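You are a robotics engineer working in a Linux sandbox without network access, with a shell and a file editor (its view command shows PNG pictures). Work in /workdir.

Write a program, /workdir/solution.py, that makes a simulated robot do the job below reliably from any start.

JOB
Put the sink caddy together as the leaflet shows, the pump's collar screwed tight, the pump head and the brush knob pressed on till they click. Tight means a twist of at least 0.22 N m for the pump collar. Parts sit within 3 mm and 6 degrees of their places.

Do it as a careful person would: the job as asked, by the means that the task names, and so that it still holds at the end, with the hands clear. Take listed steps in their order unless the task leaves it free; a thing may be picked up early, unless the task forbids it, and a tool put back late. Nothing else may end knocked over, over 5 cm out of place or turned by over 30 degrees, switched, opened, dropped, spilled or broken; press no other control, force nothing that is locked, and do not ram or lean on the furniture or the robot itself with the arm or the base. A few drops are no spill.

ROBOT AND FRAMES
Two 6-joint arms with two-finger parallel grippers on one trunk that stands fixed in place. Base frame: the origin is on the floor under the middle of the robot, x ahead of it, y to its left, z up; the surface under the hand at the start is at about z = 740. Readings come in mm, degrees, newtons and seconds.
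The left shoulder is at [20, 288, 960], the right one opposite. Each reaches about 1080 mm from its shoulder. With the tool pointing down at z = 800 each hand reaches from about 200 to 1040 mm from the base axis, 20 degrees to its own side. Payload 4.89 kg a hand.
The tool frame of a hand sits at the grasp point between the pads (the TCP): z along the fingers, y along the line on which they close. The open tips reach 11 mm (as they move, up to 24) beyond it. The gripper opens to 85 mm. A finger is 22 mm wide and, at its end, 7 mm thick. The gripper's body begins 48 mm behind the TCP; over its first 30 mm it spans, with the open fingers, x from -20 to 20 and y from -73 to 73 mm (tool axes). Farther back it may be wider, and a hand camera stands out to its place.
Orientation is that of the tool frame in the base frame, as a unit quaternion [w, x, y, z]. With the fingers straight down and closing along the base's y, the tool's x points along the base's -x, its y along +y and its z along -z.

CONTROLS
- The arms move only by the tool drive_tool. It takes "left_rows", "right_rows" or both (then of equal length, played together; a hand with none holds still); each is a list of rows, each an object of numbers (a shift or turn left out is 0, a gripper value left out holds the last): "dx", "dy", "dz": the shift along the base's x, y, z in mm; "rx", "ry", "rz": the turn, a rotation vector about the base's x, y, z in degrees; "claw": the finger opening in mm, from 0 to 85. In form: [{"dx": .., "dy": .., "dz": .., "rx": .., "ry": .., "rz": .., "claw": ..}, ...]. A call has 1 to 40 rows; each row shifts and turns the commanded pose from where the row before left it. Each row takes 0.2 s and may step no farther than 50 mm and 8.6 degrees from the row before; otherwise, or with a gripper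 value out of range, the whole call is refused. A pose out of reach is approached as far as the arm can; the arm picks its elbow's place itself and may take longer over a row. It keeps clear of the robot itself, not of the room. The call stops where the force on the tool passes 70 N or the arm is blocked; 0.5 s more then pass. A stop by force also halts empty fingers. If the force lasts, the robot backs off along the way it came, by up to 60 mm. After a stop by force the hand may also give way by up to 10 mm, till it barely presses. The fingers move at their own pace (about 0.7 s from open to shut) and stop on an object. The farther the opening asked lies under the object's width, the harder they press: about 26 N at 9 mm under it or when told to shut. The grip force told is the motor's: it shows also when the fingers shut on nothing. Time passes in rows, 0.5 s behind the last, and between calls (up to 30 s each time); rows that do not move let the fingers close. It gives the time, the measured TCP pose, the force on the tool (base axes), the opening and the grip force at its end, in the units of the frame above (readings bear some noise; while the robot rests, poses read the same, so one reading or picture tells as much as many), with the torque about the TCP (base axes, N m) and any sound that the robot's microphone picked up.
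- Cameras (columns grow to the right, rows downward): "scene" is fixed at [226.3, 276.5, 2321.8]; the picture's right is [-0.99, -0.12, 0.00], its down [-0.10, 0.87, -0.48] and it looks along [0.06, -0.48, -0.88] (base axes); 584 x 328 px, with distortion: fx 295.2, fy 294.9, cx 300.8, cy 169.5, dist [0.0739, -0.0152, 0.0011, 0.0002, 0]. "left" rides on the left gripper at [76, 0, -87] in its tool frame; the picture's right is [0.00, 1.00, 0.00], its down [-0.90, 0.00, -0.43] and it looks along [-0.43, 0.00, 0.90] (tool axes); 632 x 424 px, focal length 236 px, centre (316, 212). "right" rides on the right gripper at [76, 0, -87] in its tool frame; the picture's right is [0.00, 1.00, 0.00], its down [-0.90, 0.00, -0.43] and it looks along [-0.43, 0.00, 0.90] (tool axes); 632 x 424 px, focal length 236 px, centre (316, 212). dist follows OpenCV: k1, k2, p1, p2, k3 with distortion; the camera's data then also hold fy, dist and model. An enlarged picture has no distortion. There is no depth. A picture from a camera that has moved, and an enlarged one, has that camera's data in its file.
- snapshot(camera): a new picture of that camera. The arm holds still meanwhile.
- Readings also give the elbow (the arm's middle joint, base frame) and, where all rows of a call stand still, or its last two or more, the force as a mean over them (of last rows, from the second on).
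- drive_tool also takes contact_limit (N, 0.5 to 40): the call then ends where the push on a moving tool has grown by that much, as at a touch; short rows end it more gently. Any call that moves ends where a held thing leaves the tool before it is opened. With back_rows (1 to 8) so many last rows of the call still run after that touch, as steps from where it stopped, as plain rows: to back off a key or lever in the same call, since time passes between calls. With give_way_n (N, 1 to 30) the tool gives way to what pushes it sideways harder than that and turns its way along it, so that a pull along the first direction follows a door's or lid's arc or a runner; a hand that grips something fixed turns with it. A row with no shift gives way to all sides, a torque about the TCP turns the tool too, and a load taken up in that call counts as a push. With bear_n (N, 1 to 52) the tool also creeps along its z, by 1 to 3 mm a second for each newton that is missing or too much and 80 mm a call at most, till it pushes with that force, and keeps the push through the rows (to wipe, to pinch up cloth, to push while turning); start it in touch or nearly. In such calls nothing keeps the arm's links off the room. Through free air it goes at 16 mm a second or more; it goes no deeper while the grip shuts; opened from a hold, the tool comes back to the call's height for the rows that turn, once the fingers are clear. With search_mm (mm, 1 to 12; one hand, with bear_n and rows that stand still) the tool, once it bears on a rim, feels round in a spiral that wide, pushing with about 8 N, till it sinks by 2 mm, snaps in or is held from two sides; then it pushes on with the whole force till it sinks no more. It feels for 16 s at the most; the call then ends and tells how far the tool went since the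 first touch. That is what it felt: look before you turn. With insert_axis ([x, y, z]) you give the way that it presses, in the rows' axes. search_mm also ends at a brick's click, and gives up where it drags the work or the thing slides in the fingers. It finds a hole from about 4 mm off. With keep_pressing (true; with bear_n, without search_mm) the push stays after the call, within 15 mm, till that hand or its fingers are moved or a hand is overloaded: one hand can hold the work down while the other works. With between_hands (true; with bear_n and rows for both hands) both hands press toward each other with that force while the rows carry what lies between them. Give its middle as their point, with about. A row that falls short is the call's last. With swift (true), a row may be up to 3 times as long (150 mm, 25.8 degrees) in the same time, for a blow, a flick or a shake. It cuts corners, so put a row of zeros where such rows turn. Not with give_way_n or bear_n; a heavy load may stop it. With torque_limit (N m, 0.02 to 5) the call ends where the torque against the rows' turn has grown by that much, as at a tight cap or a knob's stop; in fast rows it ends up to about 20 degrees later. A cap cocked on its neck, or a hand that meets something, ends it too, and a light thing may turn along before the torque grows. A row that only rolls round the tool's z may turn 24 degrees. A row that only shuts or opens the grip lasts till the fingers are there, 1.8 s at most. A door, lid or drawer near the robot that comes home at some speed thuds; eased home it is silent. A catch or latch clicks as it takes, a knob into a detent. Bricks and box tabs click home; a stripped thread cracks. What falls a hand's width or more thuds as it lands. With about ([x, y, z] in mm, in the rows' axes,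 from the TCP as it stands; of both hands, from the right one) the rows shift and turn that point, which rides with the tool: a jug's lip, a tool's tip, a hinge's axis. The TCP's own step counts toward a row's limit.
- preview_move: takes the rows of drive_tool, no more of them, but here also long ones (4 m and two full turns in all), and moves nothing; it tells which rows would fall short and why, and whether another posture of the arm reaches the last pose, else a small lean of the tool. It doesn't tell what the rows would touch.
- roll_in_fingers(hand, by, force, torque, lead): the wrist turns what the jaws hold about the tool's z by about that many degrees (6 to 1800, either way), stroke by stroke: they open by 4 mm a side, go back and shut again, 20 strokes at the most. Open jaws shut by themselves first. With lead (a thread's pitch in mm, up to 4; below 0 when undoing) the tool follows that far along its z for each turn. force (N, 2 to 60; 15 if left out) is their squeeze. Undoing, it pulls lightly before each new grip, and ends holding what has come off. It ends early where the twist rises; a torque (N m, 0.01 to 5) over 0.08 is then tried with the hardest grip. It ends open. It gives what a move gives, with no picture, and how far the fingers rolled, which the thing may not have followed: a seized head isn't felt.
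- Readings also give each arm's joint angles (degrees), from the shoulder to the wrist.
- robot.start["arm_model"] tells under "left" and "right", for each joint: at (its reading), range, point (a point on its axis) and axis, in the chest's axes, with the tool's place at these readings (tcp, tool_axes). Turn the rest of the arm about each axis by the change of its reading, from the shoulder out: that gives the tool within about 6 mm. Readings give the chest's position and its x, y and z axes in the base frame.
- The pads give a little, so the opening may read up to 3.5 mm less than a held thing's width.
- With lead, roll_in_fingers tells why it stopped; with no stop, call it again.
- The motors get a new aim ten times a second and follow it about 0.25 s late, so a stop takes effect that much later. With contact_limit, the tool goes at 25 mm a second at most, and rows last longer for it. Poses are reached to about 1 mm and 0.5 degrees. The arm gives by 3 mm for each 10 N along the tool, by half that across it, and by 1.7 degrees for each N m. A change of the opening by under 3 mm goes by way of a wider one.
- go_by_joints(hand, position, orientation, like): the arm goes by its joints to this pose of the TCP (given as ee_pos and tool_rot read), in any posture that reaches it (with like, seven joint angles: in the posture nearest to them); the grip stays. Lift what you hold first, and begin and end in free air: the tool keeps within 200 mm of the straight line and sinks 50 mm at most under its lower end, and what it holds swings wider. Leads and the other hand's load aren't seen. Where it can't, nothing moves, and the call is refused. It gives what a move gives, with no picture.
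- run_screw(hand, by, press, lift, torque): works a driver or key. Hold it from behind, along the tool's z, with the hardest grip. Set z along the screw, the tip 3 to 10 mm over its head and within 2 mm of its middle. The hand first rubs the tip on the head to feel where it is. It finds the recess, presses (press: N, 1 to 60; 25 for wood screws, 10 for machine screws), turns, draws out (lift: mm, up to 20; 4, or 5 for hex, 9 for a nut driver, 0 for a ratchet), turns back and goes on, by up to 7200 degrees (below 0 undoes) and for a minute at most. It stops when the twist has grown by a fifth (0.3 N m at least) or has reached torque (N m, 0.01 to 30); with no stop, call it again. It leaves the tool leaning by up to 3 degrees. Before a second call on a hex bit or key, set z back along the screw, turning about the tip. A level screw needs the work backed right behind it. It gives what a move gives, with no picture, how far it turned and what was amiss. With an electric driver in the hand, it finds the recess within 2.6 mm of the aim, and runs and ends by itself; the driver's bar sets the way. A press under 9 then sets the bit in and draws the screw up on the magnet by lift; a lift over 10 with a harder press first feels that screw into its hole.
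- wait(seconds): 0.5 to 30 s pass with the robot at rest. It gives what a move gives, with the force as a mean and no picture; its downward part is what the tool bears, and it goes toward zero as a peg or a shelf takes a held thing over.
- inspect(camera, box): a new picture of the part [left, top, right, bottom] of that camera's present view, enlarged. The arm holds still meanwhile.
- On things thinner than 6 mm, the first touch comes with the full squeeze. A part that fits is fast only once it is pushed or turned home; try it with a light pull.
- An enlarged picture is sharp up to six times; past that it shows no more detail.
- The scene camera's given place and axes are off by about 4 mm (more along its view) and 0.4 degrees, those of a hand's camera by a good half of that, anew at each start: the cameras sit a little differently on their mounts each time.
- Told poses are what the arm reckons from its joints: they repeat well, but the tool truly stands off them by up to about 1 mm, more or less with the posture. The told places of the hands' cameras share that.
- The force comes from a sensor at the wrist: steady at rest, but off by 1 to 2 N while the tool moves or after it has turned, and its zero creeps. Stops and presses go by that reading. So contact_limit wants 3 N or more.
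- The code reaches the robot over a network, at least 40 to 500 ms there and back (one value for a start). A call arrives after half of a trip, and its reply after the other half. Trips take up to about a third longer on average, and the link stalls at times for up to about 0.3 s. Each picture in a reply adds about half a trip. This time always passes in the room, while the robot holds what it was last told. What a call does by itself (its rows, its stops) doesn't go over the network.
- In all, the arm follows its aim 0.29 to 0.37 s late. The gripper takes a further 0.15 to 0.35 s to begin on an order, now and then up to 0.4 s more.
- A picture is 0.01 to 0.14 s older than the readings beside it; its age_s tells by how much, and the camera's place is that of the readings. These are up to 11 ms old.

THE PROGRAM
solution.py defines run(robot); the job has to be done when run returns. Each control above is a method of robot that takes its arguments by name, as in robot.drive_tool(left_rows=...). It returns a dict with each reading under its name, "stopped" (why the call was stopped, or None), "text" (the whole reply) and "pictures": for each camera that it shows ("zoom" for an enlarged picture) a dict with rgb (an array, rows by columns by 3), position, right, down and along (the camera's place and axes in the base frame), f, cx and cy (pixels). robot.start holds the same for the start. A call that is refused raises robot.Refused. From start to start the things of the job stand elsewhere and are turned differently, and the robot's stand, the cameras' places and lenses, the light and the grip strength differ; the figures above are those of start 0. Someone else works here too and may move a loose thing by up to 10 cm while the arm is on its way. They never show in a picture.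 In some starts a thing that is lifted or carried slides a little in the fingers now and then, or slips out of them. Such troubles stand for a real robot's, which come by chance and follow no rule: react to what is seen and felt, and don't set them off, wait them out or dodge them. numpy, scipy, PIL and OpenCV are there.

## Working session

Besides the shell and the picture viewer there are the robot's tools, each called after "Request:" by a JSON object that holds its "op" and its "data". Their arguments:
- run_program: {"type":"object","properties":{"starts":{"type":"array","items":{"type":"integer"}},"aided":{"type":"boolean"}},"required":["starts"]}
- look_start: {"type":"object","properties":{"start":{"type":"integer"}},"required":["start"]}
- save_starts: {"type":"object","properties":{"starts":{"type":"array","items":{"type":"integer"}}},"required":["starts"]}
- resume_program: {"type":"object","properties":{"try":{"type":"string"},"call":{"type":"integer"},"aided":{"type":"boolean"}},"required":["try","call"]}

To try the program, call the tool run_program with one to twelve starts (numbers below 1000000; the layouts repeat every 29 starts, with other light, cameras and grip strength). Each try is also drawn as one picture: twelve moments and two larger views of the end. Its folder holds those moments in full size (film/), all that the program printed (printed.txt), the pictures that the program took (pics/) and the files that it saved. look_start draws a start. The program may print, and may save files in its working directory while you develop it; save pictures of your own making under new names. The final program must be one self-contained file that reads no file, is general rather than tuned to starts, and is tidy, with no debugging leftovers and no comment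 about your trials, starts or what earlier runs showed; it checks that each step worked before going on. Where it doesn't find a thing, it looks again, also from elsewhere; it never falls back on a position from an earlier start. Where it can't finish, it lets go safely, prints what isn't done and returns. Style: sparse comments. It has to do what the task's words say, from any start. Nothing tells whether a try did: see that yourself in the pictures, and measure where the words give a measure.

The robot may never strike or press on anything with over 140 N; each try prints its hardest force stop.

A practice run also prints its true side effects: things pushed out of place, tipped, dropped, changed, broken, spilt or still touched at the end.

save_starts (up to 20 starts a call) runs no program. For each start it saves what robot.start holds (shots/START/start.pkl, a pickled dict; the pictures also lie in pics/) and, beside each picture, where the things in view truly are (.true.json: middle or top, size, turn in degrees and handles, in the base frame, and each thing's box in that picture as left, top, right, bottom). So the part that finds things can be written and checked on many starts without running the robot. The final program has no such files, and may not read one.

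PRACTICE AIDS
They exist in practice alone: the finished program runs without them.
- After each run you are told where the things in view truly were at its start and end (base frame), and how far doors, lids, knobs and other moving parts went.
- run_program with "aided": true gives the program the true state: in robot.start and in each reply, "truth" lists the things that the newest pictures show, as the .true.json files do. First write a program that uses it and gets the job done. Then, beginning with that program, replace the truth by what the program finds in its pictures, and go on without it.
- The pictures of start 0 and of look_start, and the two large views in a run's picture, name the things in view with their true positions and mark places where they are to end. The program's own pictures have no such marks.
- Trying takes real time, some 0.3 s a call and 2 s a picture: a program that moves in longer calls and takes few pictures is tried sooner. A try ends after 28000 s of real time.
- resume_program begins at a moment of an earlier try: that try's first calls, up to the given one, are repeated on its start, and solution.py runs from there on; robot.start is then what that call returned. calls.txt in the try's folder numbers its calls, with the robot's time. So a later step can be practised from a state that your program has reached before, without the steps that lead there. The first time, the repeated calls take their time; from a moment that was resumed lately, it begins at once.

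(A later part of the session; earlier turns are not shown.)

View /workdir/view/a.png

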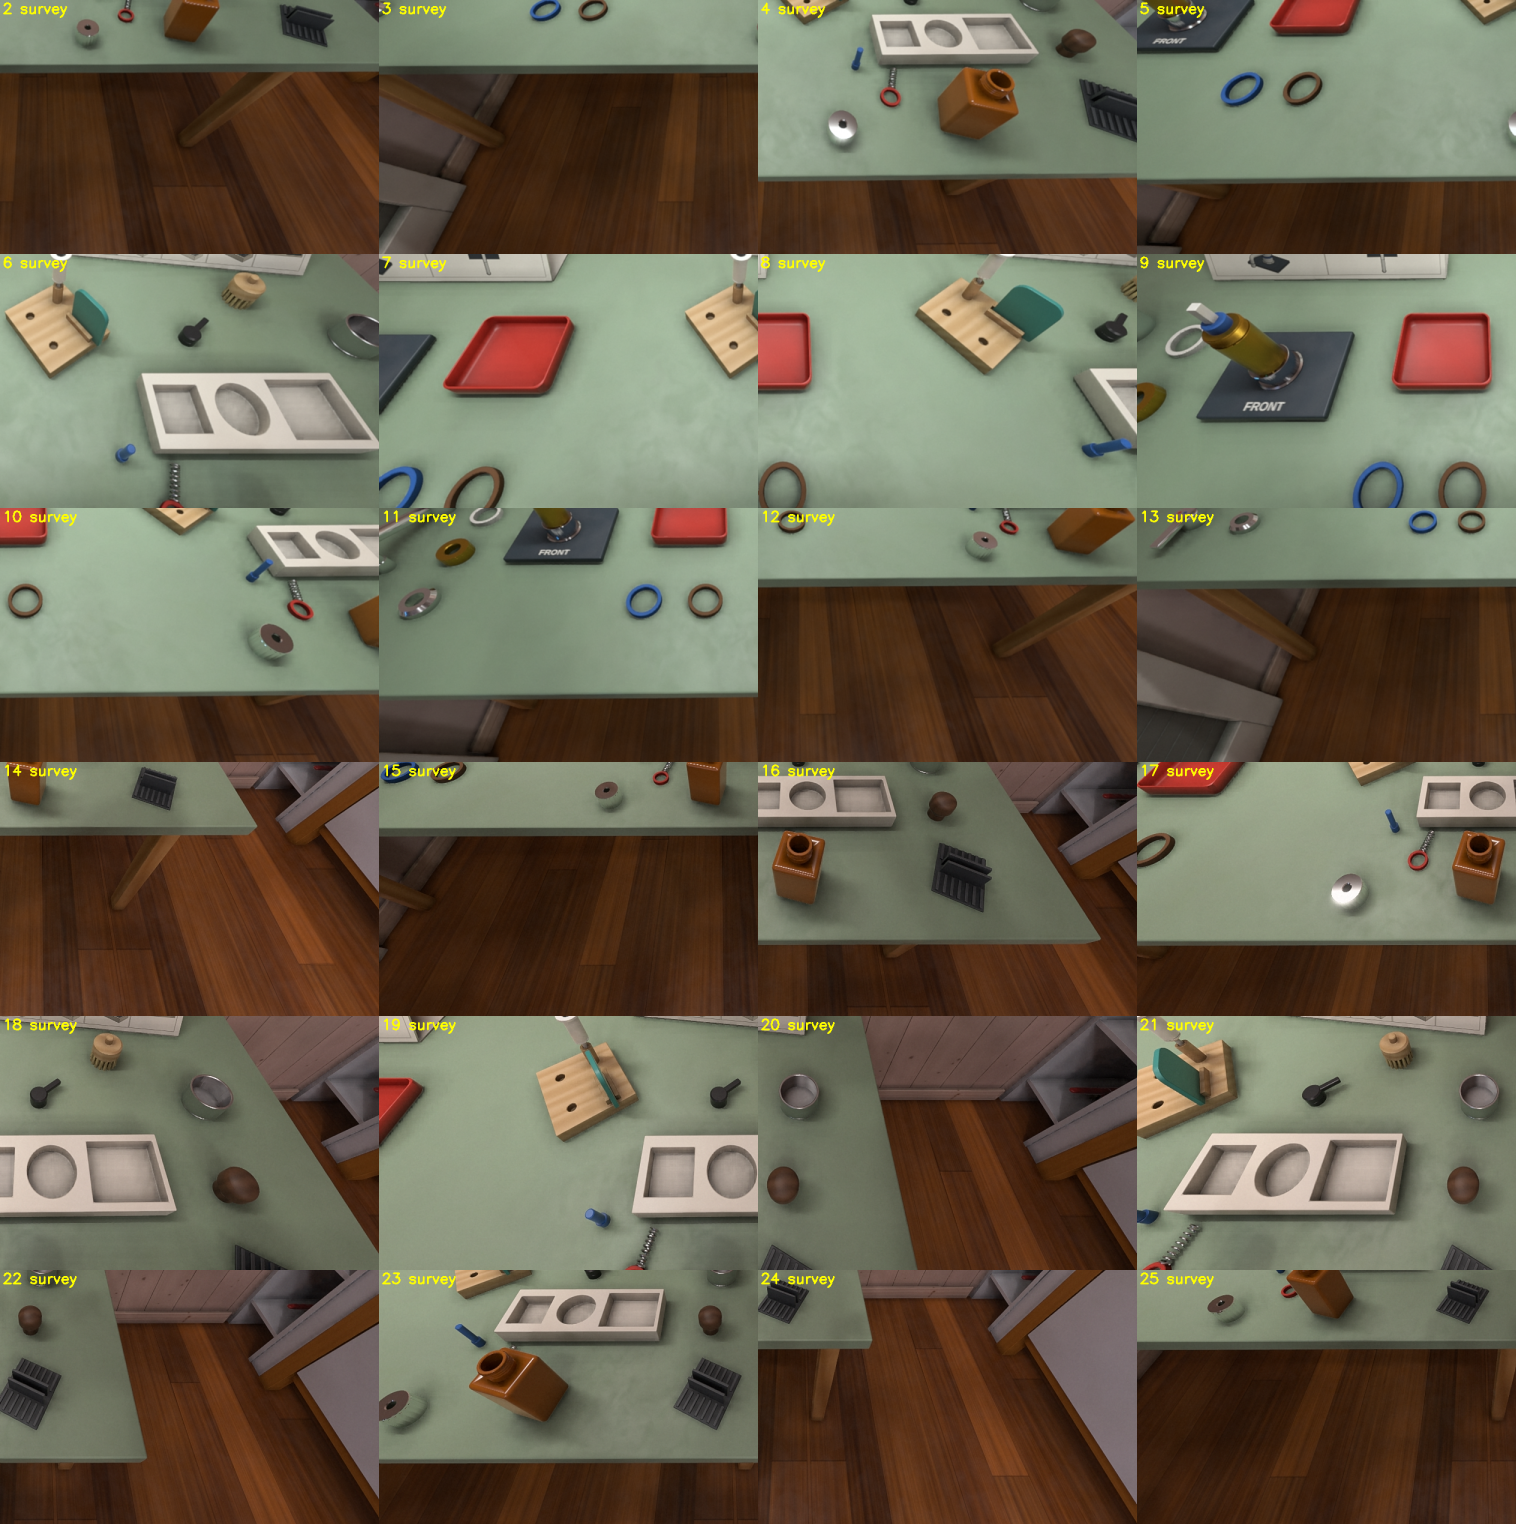

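```bash
cd /workdir && ls && wc -l src/*.py *.py && cat src/a_geom.py src/b_parts.py src/c_hand.py
```

```text
__pycache__
cal.pkl
cal.py
cal2.py
collect.py
dev.py
devlog.py
e1.py
e2.py
e3.py
e4.py
explib.py
lib0.py
mock.py
mont.py
o1.txt
o2.txt
ortho.py
pics
runs
shots
solution.py
src
start0
t1.py
t2.py
t3.py
t4.py
t5.py
t6.py
t7.py
t8.py
tr.py
truthpose.py
view
   215 src/a_geom.py
    62 src/b_parts.py
    51 src/c_hand.py
   138 src/d_view.py
   138 src/f_arm.py
    95 src/g_scene.py
   230 src/h_plan.py
    55 src/j_job.py
    59 cal.py
    52 cal2.py
    23 collect.py
    26 dev.py
    35 devlog.py
    28 e1.py
    18 e2.py
    31 e3.py
    25 e4.py
    47 explib.py
    57 lib0.py
    24 mock.py
    13 mont.py
    31 ortho.py
  1042 solution.py
     8 t1.py
     8 t2.py
    14 t3.py
    13 t4.py
    11 t5.py
    14 t6.py
    26 t7.py
     3 t8.py
    11 tr.py
     8 truthpose.py
  2611 total
"""Assembles the sink caddy in the order of its leaflet. Lengths are in mm, angles in degrees."""
from functools import lru_cache
from itertools import product

import cv2
import numpy as np
from scipy import ndimage
from scipy.spatial.transform import Rotation

X, Y, Z = np.eye(3)
TABLE = 740.0


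class Trouble(Exception):
    """A step went wrong; it may be tried again."""


# ---------------------------------------------------------------- geometry

def length(v):
    return np.sqrt(np.einsum('...i,...i', v, v))


def unit(v):
    return v / np.maximum(length(v), 1e-9)[..., None]


def turn(axis, degrees):
    return cv2.Rodrigues(unit(np.asarray(axis, float)) * np.radians(degrees))[0]


def rotvec(R):
    return Rotation.from_matrix(R).as_rotvec(degrees=True)


def angle(a, b):
    return np.degrees(np.arccos(np.clip((unit(a) * unit(b)).sum(-1), -1, 1)))


def align(a, b):
    """The shortest turn that takes direction a to direction b."""
    axis = np.cross(a, b)
    return turn(axis if np.linalg.norm(axis) > 1e-9 else X, angle(a, b))


def heading(v):
    return np.degrees(np.arctan2(v[1], v[0]))


def wrap(degrees, period=360):
    return (degrees + period / 2) % period - period / 2


class Pose:
    """A place and an orientation, or a whole array of them."""

    def __init__(self, p=(0, 0, 0), R=np.eye(3)):
        p, R = np.array(p, float), np.array(R, float)
        many = np.broadcast_shapes(p.shape[:-1], R.shape[:-2])
        self.p, self.R = np.broadcast_to(p, many + (3,)), np.broadcast_to(R, many + (3, 3))

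    def __matmul__(self, other):
        return Pose((self.R @ other.p[..., None])[..., 0] + self.p, self.R @ other.R)

    def __add__(self, shift):
        return Pose(self.p + shift, self.R)

    def __getitem__(self, index):
        return Pose(self.p[index], self.R[index])

    def __len__(self):
        return len(self.p)

    def apply(self, points):
        P = np.asarray(points, float)
        return P @ self.R.swapaxes(-1, -2) + (self.p[..., None, :] if P.ndim > 1 else self.p)

    def local(self, points):
        P = np.asarray(points, float)
        return (P - (self.p[..., None, :] if P.ndim > 1 else self.p)) @ self.R

    def inv(self):
        return Pose(-self.p @ self.R, self.R.T)

    def turned(self, R, about):
        return Pose(R @ (self.p - about) + about, R @ self.R)

    def back(self, distance):
        return self + -distance * self.axis

    @property
    def axis(self):
        return self.R[..., 2]

    @property
    def yaw(self):
        return heading(self.R[:, 0])


def stack(poses):
    return Pose([pose.p for pose in poses], [pose.R for pose in poses])


def outline(a, b, r, steps):
    """Corners of a rectangle with half sizes a, b and corner radius r, anticlockwise."""
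    if a == b == r:
        t = (np.arange(4 * steps) + 0.5) * np.pi / 2 / steps
        return r * np.stack([np.cos(t), np.sin(t)], 1)
    t = (np.arange(4)[:, None] + np.linspace(0, 1, steps)).ravel() * np.pi / 2
    signs = np.repeat([[1, 1], [-1, 1], [-1, -1], [1, -1]], steps, 0)
    return signs * [a - r, b - r] + r * np.stack([np.cos(t), np.sin(t)], 1)


class Solid:
    """Rounded rectangles (z, a, b, r) stacked along z."""

    def __init__(self, levels, at=(0, 0), seen=True):
        self.levels, self.at, self.seen = np.array(levels, float), np.array(at, float), seen
        _, a, b, r = self.levels[0]
        steps = 12 if a == b == r else 5 if r else 1
        self.rings = np.array([np.c_[outline(a, b, r, steps) + at, np.full(4 * steps, z)]
                               for z, a, b, r in self.levels])

    def distance(self, P):
        zs = self.levels[:, 0]
        a, b, r = (np.interp(P[..., 2], zs, self.levels[:, k]) for k in (1, 2, 3))
        u, v = np.abs(P[..., 0] - self.at[0]) - a + r, np.abs(P[..., 1] - self.at[1]) - b + r
        side = np.hypot(np.maximum(u, 0), np.maximum(v, 0)) + np.minimum(np.maximum(u, v), 0) - r
        end = np.maximum(zs[0] - P[..., 2], P[..., 2] - zs[-1])
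        return np.hypot(np.maximum(side, 0), np.maximum(end, 0)) + np.minimum(np.maximum(side, end), 0)

    def edges(self):
        """Rows of start, end and the normals of the two faces that meet there."""
        V = self.rings
        W = np.roll(V, -1, 1)
        sides = unit(np.cross(W[1:] - V[:-1], V[1:] - W[:-1]))
        cap = np.broadcast_to(Z, V[:1].shape)
        faces = np.concatenate([-cap, sides, cap])
        around = np.stack([V, W, faces[:-1], faces[1:]], 2)
        upward = np.stack([V[:-1], V[1:], sides, np.roll(sides, 1, 1)], 2)
        return np.concatenate([around.reshape(-1, 4, 3), upward.reshape(-1, 4, 3)])

    def skin(self, spacing):
        low, high = self.rings.min((0, 1)), self.rings.max((0, 1))
        points = []
        for z in np.linspace(low[2], high[2], int((high[2] - low[2]) / spacing) + 2):
            a, b, r = (np.interp(z, self.levels[:, 0], self.levels[:, k]) for k in (1, 2, 3))
            for k in np.arange(1, 0, -spacing / min(a, b)) if z in (low[2], high[2]) else [1]:
                loop = outline(a * k, b * k, r * k, 5) + self.at
                loop = np.r_[loop, loop[:1]]
                way = np.r_[0, np.cumsum(np.linalg.norm(np.diff(loop, axis=0), axis=1))]
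                s = np.linspace(0, way[-1], int(way[-1] / spacing) + 4, endpoint=False)
                points.append(np.c_[np.interp(s, way, loop[:, 0]), np.interp(s, way, loop[:, 1]), 0 * s + z])
        return np.concatenate(points)


def lathe(*profile, **options):
    return Solid([(z, r, r, r) for r, z in profile], **options)


def block(a, b, low, high, **options):
    return Solid([(low, a, b, 0), (high, a, b, 0)], **options)


def rim(a, b, r, z, at=(0, 0), facing=Z):
    """The edge of a hole in a flat face."""
    loop = outline(a, b, r, 12 if r else 1) + at
    V = np.c_[loop, np.full(len(loop), z)]
    normal = np.broadcast_to(facing, V.shape)
    return np.stack([V, np.roll(V, -1, 0), normal, normal], 1)


def bore(r, z, **options):
    return rim(r, r, r, z, **options)


class Shape:
    def __init__(self, solids, rims=(), creases=False):
        self.solids = solids
        corners = np.concatenate([s.rings.reshape(-1, 3) for s in solids])
        self.corners, self.height = corners, corners[:, 2].max()
        self.middle = (corners.min(0) + corners.max(0)) / 2
        self.radius = np.linalg.norm(corners - self.middle, axis=1).max()
        self.skin = np.concatenate([s.skin(np.clip(self.radius / 7, 3, 7)) for s in solids])
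        edges = np.concatenate([s.edges() for s in solids if s.seen])
        drawn = ((edges[:, 2] * edges[:, 3]).sum(1) < 0.5) & creases
        edges = np.concatenate([edges, *rims])
        drawn = np.r_[drawn, np.ones(len(edges) - len(drawn), bool)]
        span = edges[:, 1] - edges[:, 0]
        count = np.ceil(length(span) / np.clip(self.radius / 20, 1, 3.5)).astype(int)
        of = np.repeat(np.arange(len(edges)), count)
        along = np.concatenate([(np.arange(n) + 0.5) / max(n, 1) for n in count])
        self.points = edges[of, 0] + span[of] * along[:, None]
        self.tangents, self.normals, self.drawn = unit(span[of]), edges[of, 2:], drawn[of]
        self.lengths = length(span)[of] / count[of]

    def distance(self, P):
        return np.min([s.distance(P) for s in self.solids], 0)

    def hides(self, P, eye, depth=0.2):
        """Which of the points P lie behind this shape, seen from the eye."""
        ray = unit(eye - P)
        nearest = ((self.middle - P) * ray).sum(1)
        near = np.linalg.norm(P + np.maximum(nearest, 0)[:, None] * ray - self.middle, axis=1) < self.radius + 3
        steps = np.linspace(np.maximum(nearest[near] - self.radius, 0.8), nearest[near] + self.radius, 36).T
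        hidden = np.zeros(len(P), bool)
        hidden[near] = (self.distance(P[near, None] + steps[..., None] * ray[near, None]) < -depth).any(1)
        return hidden

    def visible_edges(self, eye):
        facing = np.einsum('nkj,nj->nk', self.normals, eye - self.points) > 0
        border = facing[:, 0] != facing[:, 1]
        index = np.flatnonzero(border | (self.drawn & facing[:, 0]))
        index = index[~self.hides(self.points[index], eye)]
        return index, border[index]


# ---------------------------------------------------------------- the parts

SHAPES = {
    'caddy': Shape([block(119.8, 41.8, 1, 31.7)],
                   [rim(27.2, 27.2, 0, 31.7, (-83.1, 0)), bore(29.2, 31.7, at=(-12, 0)),
                    rim(41.3, 33.3, 0, 31.7, (73.1, 0))]),
    'rack': Shape([block(55, 60, 0, 22), lathe((8, 22), (8, 60), at=(25, 30)),
                   block(2.5, 24, 22, 36, at=(18.7, -30), seen=False),
                   block(2.5, 24, 22, 36, at=(31.3, -30), seen=False)],
                  [bore(7, 22, at=(-27.5, y)) for y in (-30, 30)]),
    'bottle': Shape([Solid([(z, 26 - cut, 26 - cut, 4.5 - cut) for z, cut in
                            ((0, 2), (2, 0), (84, 0), (86, 0.5), (87.4, 2), (88, 4))]),
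                     lathe((13.3, 88), (13.3, 95), (14, 96), (14, 106), (13.5, 108))], [bore(10.2, 108)]),
    'seal': Shape([lathe((14, 0), (14, 8))], [bore(10.3, 8)]),
    'barrel': Shape([lathe((3, 0), (3, 47), (9.5, 52), (9.5, 100)), lathe((14, 100), (14, 104))],
                    [bore(6.7, 104)]),
    'spring': Shape([lathe((5.55, 0), (5.55, 34))]),
    'piston': Shape([lathe((5.5, 0), (6.25, 1), (6.25, 14)), lathe((4.5, 14), (4.5, 49), (3.5, 50))]),
    'collar': Shape([lathe((18.4, 0), (18.4, 29))], [bore(18.1, 29), bore(6, 29)]),
    'head': Shape([lathe((13, 0), (13, 20), (11, 22)), block(4.5, 14, 12, 20, at=(0, -26))]),
    'cup': Shape([lathe((28, 0), (28, 36))], [bore(27.8, 36), bore(25.3, 36)]),
    'brush': Shape([lathe((21.5, 0), (21.5, 24), seen=False), lathe((22.5, 24), (22.5, 42), (19.5, 45)),
                    lathe((6, 45), (6, 56.5), (4.5, 58))]),
    'knob': Shape([lathe((12.5, 0), (12.5, 14), (17.7, 23), (17.7, 36), (15.5, 41), (10, 44.5), (2, 46))]),
    'grid': Shape([block(40, 32, 0, 3), block(38, 29.5, 3, 6, seen=False),
                   block(2.2, 26, 3, 32, at=(5.8, 0)), block(2.2, 26, 3, 32, at=(-5.8, 0))]),
    'fin': Shape([Solid([(z, 2.9, b, 0) for z, b in
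                         ((0, 30), (57, 30), (64, 28.6), (69.7, 24.7), (73.6, 19), (75, 12))])]),
}


class Fitting:
    """How a part goes in: on which parent and where, and how it may be held and laid down.

    entry: height over the seat where it meets the parent; drop: height from which it may be let go;
    period: turn about its axis after which it looks the same, 0 if round;
    holds: level, width and heading of each line on which the fingers may close;
    rests: tilts in which it can stay on the table.
    """

    def __init__(self, parent, seat, entry, drop, holds, rests=(0, 90), period=0, reversible=False, snaps=False):
        self.parent, self.seat, self.entry, self.drop, self.holds = parent, np.array(seat, float), entry, drop, holds
        self.rests, self.period, self.reversible, self.snaps = rests, period, reversible, snaps


STEPS = {
    'bottle': Fitting('caddy', (-83.1, 0, 11), 21, 0, [(70, 52, 90), (50, 52, 90)], period=90),
    'seal': Fitting('bottle', (0, 0, 108), 0, 0, [(5.2, 28, 90)], reversible=True),
    'barrel': Fitting('bottle', (0, 0, 16), 100, 46, [(102, 28, 90), (84, 19, 90), (70, 19, 90)], (85, 180)),
    'spring': Fitting('barrel', (0, 0, 55), 49, 38, [(27, 11.1, 90)], reversible=True),
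    'piston': Fitting('barrel', (0, 0, 89), 15, 0, [(40, 9, 90), (31, 9, 90)], (0, 93)),
    'collar': Fitting('piston', (0, 0, -2), 52, 0, [(16, 36.5, 90)], (0, 90, 180)),
    'head': Fitting('piston', (0, 0, 39), 11, 0, [(12, 26, a) for a in (0, 180, 20, -20, 160, 200)],
                    (0, 90, 180), period=360, snaps=True),
    'cup': Fitting('caddy', (-12, 0, 11), 21, 6, [(29.5, 56, 90), (18, 56, 90)], (0, 90, 180)),
    'brush': Fitting('cup', (0, 0, 4), 32, 6, [(37, 45, 90), (53, 12, 90)]),
    'knob': Fitting('brush', (0, 0, 46), 12, 0, [(29.5, 35.5, 90)], (0, 90, 77), snaps=True),
    'grid': Fitting('caddy', (73.1, 0, 11), 21, 6, [(22, 16, 0), (27, 52, 90)], (0, 90, 138, 180), period=180),
    'fin': Fitting('grid', (0, 0, 3), 29, 6, [(60, 5.8, 0), (48, 60, 90)], (90,), period=180),
}


# ---------------------------------------------------------------- the hand

DOWN = np.diag([-1.0, 1, -1])
CAMERA = Pose((76, 0, -87), turn(Y, -25.55) @ turn(Z, 90))
FOCAL, PICTURE = 235.6, np.array([632, 424])
OPEN = 85.0

# Edges of an open finger, y counted from its pad: the target for calibrating the hand's camera.
PAD_EDGES = np.array([[(-10.72, 0, -18), (-10.76, 0, 4)], [(-5, 0, 10.41), (5, 0, 10.41)],
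                      [(9.5, 1.5, 9.43), (9.5, 6, 9.43)], [(11, 1.65, -25), (11, 1.63, 5)],
                      [(11, 6.74, -25), (11, 6.68, 5)], [(11, 2.3, -26.78), (11, 6, -26.78)]])


def tip_reach(opening):
    return np.sqrt(57.15 ** 2 - (opening / 2 - 5) ** 2) - 32.7


@lru_cache(None)
def hand_balls(opening):
    """The hand as rows of x, y, z, radius and the gap to keep round that ball; the pads come first."""
    h, t = opening / 2, tip_reach(opening)
    knuckle, heel = np.array([h + 8.5, t - 45]), np.array([h + 27, t - 52])
    crank = np.array([np.interp(opening, (0, 30, 60, 85), (56, 62, 65, 64)), -66 - 0.28 * opening])
    side = [(x, h + 3.5, t - d, 3.5, 1) for x in (-7.3, 0, 7.3) for d in np.linspace(3.5, 34, 6)]
    side += [(x, h + 10, t - d, 3.5, 1.5) for x in (-4.5, 4.5) for d in np.linspace(10, 36, 5)]
    links = [*np.linspace(knuckle, (12, -81), 5), *np.linspace(heel, crank, 5), (knuckle + heel) / 2]
    side += [(x, y, z, 8, 3) for x in (-9, 9) for y, z in links]
    side += [(0, 12, -69, 21, 3), (0, 30, -86, 21, 3), (0, 48, -84, 12, 3)]
    both = np.repeat(side, 2, 0) * np.tile([[1] * 5, [1, -1, 1, 1, 1]], (len(side), 1))
    rest = [(24 * np.cos(a), 24 * np.sin(a), -114, 16, 4) for a in np.arange(8) * np.pi / 4]
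    rest += [(0, 0, z, 41, 8) for z in range(-135, -270, -30)]
    rest += [(-43, y, z, 16, 4) for y in (-6, 6) for z in (-96, -114)]
    rest += [(81, -6, -101, 19, 5), (81, 6, -101, 19, 5), (55, 0, -116, 14, 4)]
    return np.r_[both, rest]


PAD_BALLS = 36


def hand_hides(P, opening):
    """Which points, given in the tool's frame, the hand hides from its own camera."""
    balls = hand_balls(round(opening))
    balls = balls[balls[:, 2] > -100]
    C, span = balls[:, :3] - CAMERA.p, P - CAMERA.p
    ahead = unit(span) @ C.T
    along = np.minimum(ahead, length(span)[:, None])
    covered = (C * C).sum(1) - 2 * along * ahead + along ** 2 < (balls[:, 3] + 1.5 * balls[:, 4]) ** 2
    between_pads = (abs(P[:, 1]) < opening / 2 - 0.7) & (span[:, 2] > -0.75 * span[:, 0])
    return covered.any(1) & ~between_pads
```

```bash
cd /workdir && cat src/d_view.py src/f_arm.py
```

```text
# ---------------------------------------------------------------- pictures

def tints(rgb):
    """Greenness, warmth and brightness on a log scale; the first two hardly change in a shadow."""
    r, g, b = cv2.split(np.log(cv2.GaussianBlur(rgb.astype(np.float32), (0, 0), 0.7) + 12))
    return cv2.merge([g - (r + b) / 2, r - b, (r + g + b) / 3])


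def table_tint(tint):
    green = (abs(tint[..., 0] - 0.14) < 0.07) & (abs(tint[..., 1] - 0.12) < 0.3) & (tint[..., 2] > 4.2)
    return np.median(tint[green], 0) if green.mean() > 0.06 else None


class View:
    def __init__(self, picture, tool, mount, opening, usual_tint=None):
        self.rgb = np.ascontiguousarray(picture['rgb'], np.uint8)
        self.f, self.centre = picture['f'], np.array([picture['cx'], picture['cy']]) - 0.5
        self.size = np.array(self.rgb.shape[1::-1])
        self.tool, self.camera, self.opening = tool, tool @ mount, opening
        tint = tints(self.rgb)
        self.table_tint = table_tint(tint)
        reference = next(t for t in (self.table_tint, usual_tint, (0.12, 0.13, 5.0)) if t is not None)
        self.tint = tint - np.float32(reference)
        self.soft = cv2.GaussianBlur(24 * np.sqrt(self.rgb + np.float32(20)), (0, 0), 0.8)
        self.maps, self.held = {}, {}

    def project(self, P):
        q = self.camera.local(P)
        return q[..., :2] / np.maximum(q[..., 2:], 1) * self.f + self.centre

    def rays(self, uv):
        return np.c_[(uv - self.centre) / self.f, np.ones(len(uv))] @ self.camera.R.T

    def on_level(self, uv, z):
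        ray = self.rays(uv)
        return self.camera.p + ray * ((z - self.camera.p[2]) / np.minimum(ray[:, 2:], -0.05))

    def shows(self, P):
        uv = self.project(P)
        return (uv > 3).all(1) & (uv < self.size - 4).all(1) & ~hand_hides(self.tool.local(P), self.opening)

    def sample(self, image, uv):
        """Values of an image at any array of places; zero outside it."""
        flat = uv.reshape(-1, 2).astype(np.float32)
        grid = np.pad(flat, ((0, -len(flat) % 512 or 512), (0, 0))).reshape(-1, 512, 2)
        values = cv2.remap(image, grid, None, cv2.INTER_LINEAR)
        return values.reshape(-1, *image.shape[2:])[:len(flat)].reshape(uv.shape[:-1] + image.shape[2:])

    @property
    def unhidden(self):
        if 'unhidden' not in self.maps:
            u, v = np.meshgrid(*(np.arange(1.5, n, 4) for n in self.size))
            far = self.camera.p + 500 * self.rays(np.c_[u.ravel(), v.ravel()])
            hidden = hand_hides(self.tool.local(far), self.opening).reshape(u.shape).astype(np.uint8)
            hidden = cv2.resize(cv2.dilate(hidden, None), tuple(self.size), interpolation=cv2.INTER_NEAREST)
            self.maps['unhidden'] = np.float32(1 - hidden)
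        return self.maps['unhidden']

    def colour(self, name):
        """How well each pixel fits the named colour, from 0 to 1."""
        if name not in self.maps:
            low, high = np.float32(COLOURS[name]).T
            inside = np.minimum(self.tint - low, high - self.tint) / np.float32([0.02, 0.1, 0.2])
            self.maps[name] = np.clip(inside.min(2) + 0.5, 0, 1)
        return self.maps[name]

    def steps(self, uv, normal, reach):
        """The strongest steps of colour across each point: their offsets in pixels, and their strengths."""
        s = np.arange(-np.ceil(reach) - 2, np.ceil(reach) + 3)
        line = uv[:, None] + s[:, None] * normal[:, None]
        beside = (normal[:, ::-1] * [1, -1])[:, None]
        profile = sum(self.sample(self.soft, np.clip(line + k * beside, 0, self.size - 1)) for k in (-1, 0, 1)) / 3
        slope = np.linalg.norm(profile[:, 2:] - profile[:, :-2], axis=2)
        a, b, c = slope[:, :-2], slope[:, 1:-1], slope[:, 2:]
        offset = s[2:-2] + np.clip(0.5 * (a - c) / np.minimum(a - 2 * b + c, -1e-6), -1, 1)
        strength = ((b >= a) & (b > c)) * b ** 2 / (b ** 2 + 14 ** 2) * (0.7 + 0.3 * b / (b.max(1)[:, None] + 1e-6))
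        best = np.argsort(-strength, 1)[:, :5]
        return np.take_along_axis(offset, best, 1), np.take_along_axis(strength, best, 1)


COLOURS = {'table': ((-0.05, 0.06), (-0.14, 0.17), (-1.3, 0.6))}


def nudged(pose, move, frame, about):
    R = Rotation.from_rotvec(frame @ move[3:], degrees=True).as_matrix()
    return pose.turned(R, about) + frame @ move[:3]


def edge_terms(view, P, tangent, outward, frame, about, reach):
    """Where steps lie near the model edges P, and how the edges move in the picture with the model's pose."""
    uv = view.project(P)
    normal = unit(view.project(P + 0.1 * tangent) - uv)[:, ::-1] * [1, -1]
    pull = np.stack([((view.project(P + 0.1 * e) - uv) * normal).sum(1) / 0.1 for e in np.eye(3)], 1)
    sign = np.where((pull * outward).sum(1) < 0, -1, 1)[:, None]
    normal, pull = normal * sign, pull * sign
    scale = np.linalg.norm(pull, axis=1)
    offset, strength = view.steps(uv, normal, reach * np.median(scale) + 2)
    J = np.c_[pull @ frame, np.radians(np.cross(P - about, pull)) @ frame]
    return uv, normal, J, scale, offset, strength


def settle(J, scale, offset, strength, weight, spread, start, width):
    """The small move that lays the edges on the steps near them, and the support each edge then has."""
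    free, move, rows = spread > 0, np.zeros(6), np.arange(len(J))
    for blur in np.geomspace(max(width, 0.2), 0.2, 6):
        sigma = np.hypot(blur * scale, 0.8)
        gap = offset - (J @ move)[:, None]
        likely = strength * np.exp(-0.5 * (gap / sigma[:, None]) ** 2)
        best = likely.argmax(1)
        w, A = weight * likely[rows, best] / sigma ** 2, J[:, free]
        prior = 1 / spread[free] ** 2
        move[free] += np.linalg.solve(A.T @ (A * w[:, None]) + np.diag(prior),
                                      A.T @ (w * gap[rows, best]) - prior * (start + move)[free])
    return move, likely[rows, best]


def calibrate(pictures, opening):
    """The camera's pose in the tool's frame, from pictures of the open fingers, and how well they fit."""
    ends = np.concatenate([(PAD_EDGES + [0, opening / 2, 0]) * [1, side, 1] for side in (1, -1)])
    P = np.concatenate([np.linspace(a, b, 14) for a, b in ends])
    tangent = np.repeat(unit(ends[:, 1] - ends[:, 0]), 14, 0)
    views = [View(picture, Pose(), CAMERA, opening) for picture in pictures]
    spread, results = np.array([3, 3, 6, 0.3, 0.3, 0.3]), []
    for depth in (0, -4, 4):
        total = np.array([0, 0, depth, 0, 0, 0.0])
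        for reach in (2.5, 1, 0.4):
            hand, terms = nudged(Pose(), total, CAMERA.R, CAMERA.p), []
            for view in views:
                uv = view.project(hand.apply(P))
                shown = (uv > 5).all(1) & (uv < view.size - 6).all(1)
                T = tangent[shown] @ hand.R.T
                terms.append(edge_terms(view, hand.apply(P[shown]), T, T, CAMERA.R, CAMERA.p, reach)[2:])
            move, support = settle(*map(np.concatenate, zip(*terms)), 20, spread, total, reach / 2)
            total += move
        results.append((nudged(Pose(), total, CAMERA.R, CAMERA.p).inv() @ CAMERA, support.mean()))
    return max(results, key=lambda result: result[1])


# ---------------------------------------------------------------- an arm

ARM_BASE, REACH = np.array([60, -420, 960.0]), 806
WRIST_RADII = np.array([64, 50, 64, 50, 64, 50, 50, 50.0])


class Arm:
    def __init__(self, robot, side):
        self.robot, self.side = robot, side
        self.mirror = np.array([1, 1 if side == 'right' else -1, 1])
        self.mount, self.calibration, self.table_tint = CAMERA, 0, None
        self.holding, self.in_hand, self.width = None, None, 0
        self.sounds = []
        self.read(robot.start)

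    def read(self, reply):
        w, x, y, z = reply[f'{self.side}_tool_rot']
        self.pose = Pose(reply[f'{self.side}_ee_pos'], Rotation.from_quat([x, y, z, w]).as_matrix())
        self.opening = min(reply[f'{self.side}_grip_width'], OPEN)
        self.force = np.array(reply[f'{self.side}_ft_force'])
        self.moment = np.array(reply[f'{self.side}_moment'])

    def posture(self, tool):
        """For tool poses: the reach left in the arm, the wrist's roll, and points along wrist and forearm."""
        z, x = tool.axis * self.mirror, tool.R[..., 0] * self.mirror
        third = tool.p * self.mirror - 242 * z - ARM_BASE
        out = length(third[..., :2])
        pan = np.arctan2(third[..., 1], third[..., 0]) - np.arcsin(133.3 / np.maximum(out, 134))
        across = np.stack([-np.sin(pan), np.cos(pan), 0 * pan], -1)
        link = unit(np.cross(z, across))
        second = third - 99.7 * link
        first = second - 133.3 * across
        roll = np.degrees(np.arctan2((np.cross(link, -x) * z).sum(-1), -(x * link).sum(-1))) * self.mirror[1]
        span, toward = length(first), unit(first)
        bend = np.arccos(np.clip((span ** 2 + 392 ** 2 - 425 ** 2) / (2 * 392 * span), -1, 1))[..., None]
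        forearm = np.cross(toward, across) * np.sin(bend) - toward * np.cos(bend)
        points = [third, (third + second) / 2, second, (second + first) / 2]
        points = np.stack(points + [first + d * forearm for d in (0, 70, 140, 210)], -2)
        allowed = (out > 250) & (abs(roll) < 168) & (third[..., 0] > 150)
        return np.where(allowed, REACH - span, -100), roll, (points + ARM_BASE) * self.mirror

    def balls(self, tool, opening):
        hand = hand_balls(round(opening))
        centres = np.concatenate([tool.apply(hand[:, :3]), self.posture(tool)[2]], -2)
        return centres, np.r_[hand[:, 3] + hand[:, 4], WRIST_RADII]

    def between(self, a, b, step):
        """Poses on the straight way from a to b, on which the wrist rolls within its range."""
        twist = heading(((align(a.axis, b.axis) @ a.R).T @ b.R)[:, 0])
        roll = self.posture(b)[1] - self.posture(a)[1]
        twist = roll + wrap(twist - roll)
        count = int(max(length(b.p - a.p) / step, np.hypot(twist, 1.3 * angle(a.axis, b.axis)) / 8)) + 1
        return stack([Pose(a.p + s * (b.p - a.p),
                           align(a.axis, a.axis + s * (b.axis - a.axis)) @ a.R @ turn(Z, s * twist))
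                      for s in np.linspace(0, 1, count + 1)])

    def drive(self, rows, **options):
        """Plays the rows; tells whether a limit among the options ended them."""
        for k in range(0, len(rows), 40):
            reply = self.robot.drive_tool(**{f'{self.side}_rows': rows[k:k + 40]}, **options)
            self.read(reply)
            self.sounds.append(str(reply.get('heard')))
            stopped = reply['stopped'] or ''
            if self.holding and (self.opening < self.width - 4 or 'left the tool' in stopped):
                raise Trouble(f'the {self.holding} slipped')
            if stopped and 'asked' not in stopped:
                raise Trouble(stopped)
            if stopped:
                return True
        return False

    def follow(self, poses, step=45, **options):
        rows, last = [], self.pose
        for pose in poses:
            move = np.r_[pose.p - last.p, rotvec(pose.R @ last.R.T)]
            count = int(max(length(move[:3]) / step, length(move[3:]) / 8.5)) + 1
            rows += [dict(zip(('dx', 'dy', 'dz', 'rx', 'ry', 'rz'), (move / count).tolist()))] * count
            last = pose
        touched = self.drive(rows + [{}, {}], **options)
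        if not touched and length(self.pose.p - last.p) > 12:
            raise Trouble(f'the {self.side} arm fell short')
        return touched

    def move(self, pose, step=45, **options):
        return self.follow(self.between(self.pose, pose, step)[1:], step, **options)

    def move_exactly(self, pose, step=15):
        for _ in range(4):
            self.move(pose, step)
            if length((self.pose.p - pose.p) * [1, 1, 0.4]) < 0.35:
                break

    def feel(self, pose, force):
        return self.move(pose, 4, contact_limit=force)

    def set_fingers(self, opening):
        opening = float(min(opening, OPEN))
        if abs(opening - self.opening) > 1:
            self.drive([{'claw': opening}])

    def let_go(self, opening):
        self.holding = None
        self.set_fingers(opening)

    def picture(self, box):
        box = [float(v) for v in box]
        for _ in range(3):
            picture = self.robot.inspect(camera=self.side, box=box)['pictures']['zoom']
            if np.percentile(picture['rgb'], 80) > 55:
                break
        return picture

    def box_round(self, P, margin):
        """The part of the picture that shows points given in the tool's frame."""
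        q = self.mount.local(P)
        uv = q[:, :2] / np.maximum(q[:, 2:], 20) * FOCAL + PICTURE / 2
        share = ((np.ptp(uv, axis=0) + 2 * margin * FOCAL / np.median(q[:, 2])) / PICTURE).max()
        half = np.clip(share, 1 / 6, 0.9) * PICTURE / 2
        middle = np.clip((uv.min(0) + uv.max(0)) / 2, half, PICTURE - half)
        return np.r_[middle - half, middle + half]

    def view(self, picture):
        axes = np.array([picture[key] for key in ('right', 'down', 'along')]).T
        tool = Pose(self.pose.p, Rotation.from_matrix(axes @ CAMERA.R.T).as_matrix())
        return View(picture, tool, self.mount, self.opening, self.table_tint)

    def view_of(self, P, margin):
        view = self.view(self.picture(self.box_round(self.pose.local(P), margin)))
        view.held = {self.holding: view.tool @ self.in_hand} if self.holding else {}
        return view

    def calibrate(self):
        pictures = [self.picture(self.box_round([(0, y, 0)], 28)) for y in (46, -46)]
        mount, support = calibrate(pictures, self.opening)
        if support > self.calibration:
            self.mount, self.calibration = mount, support
```

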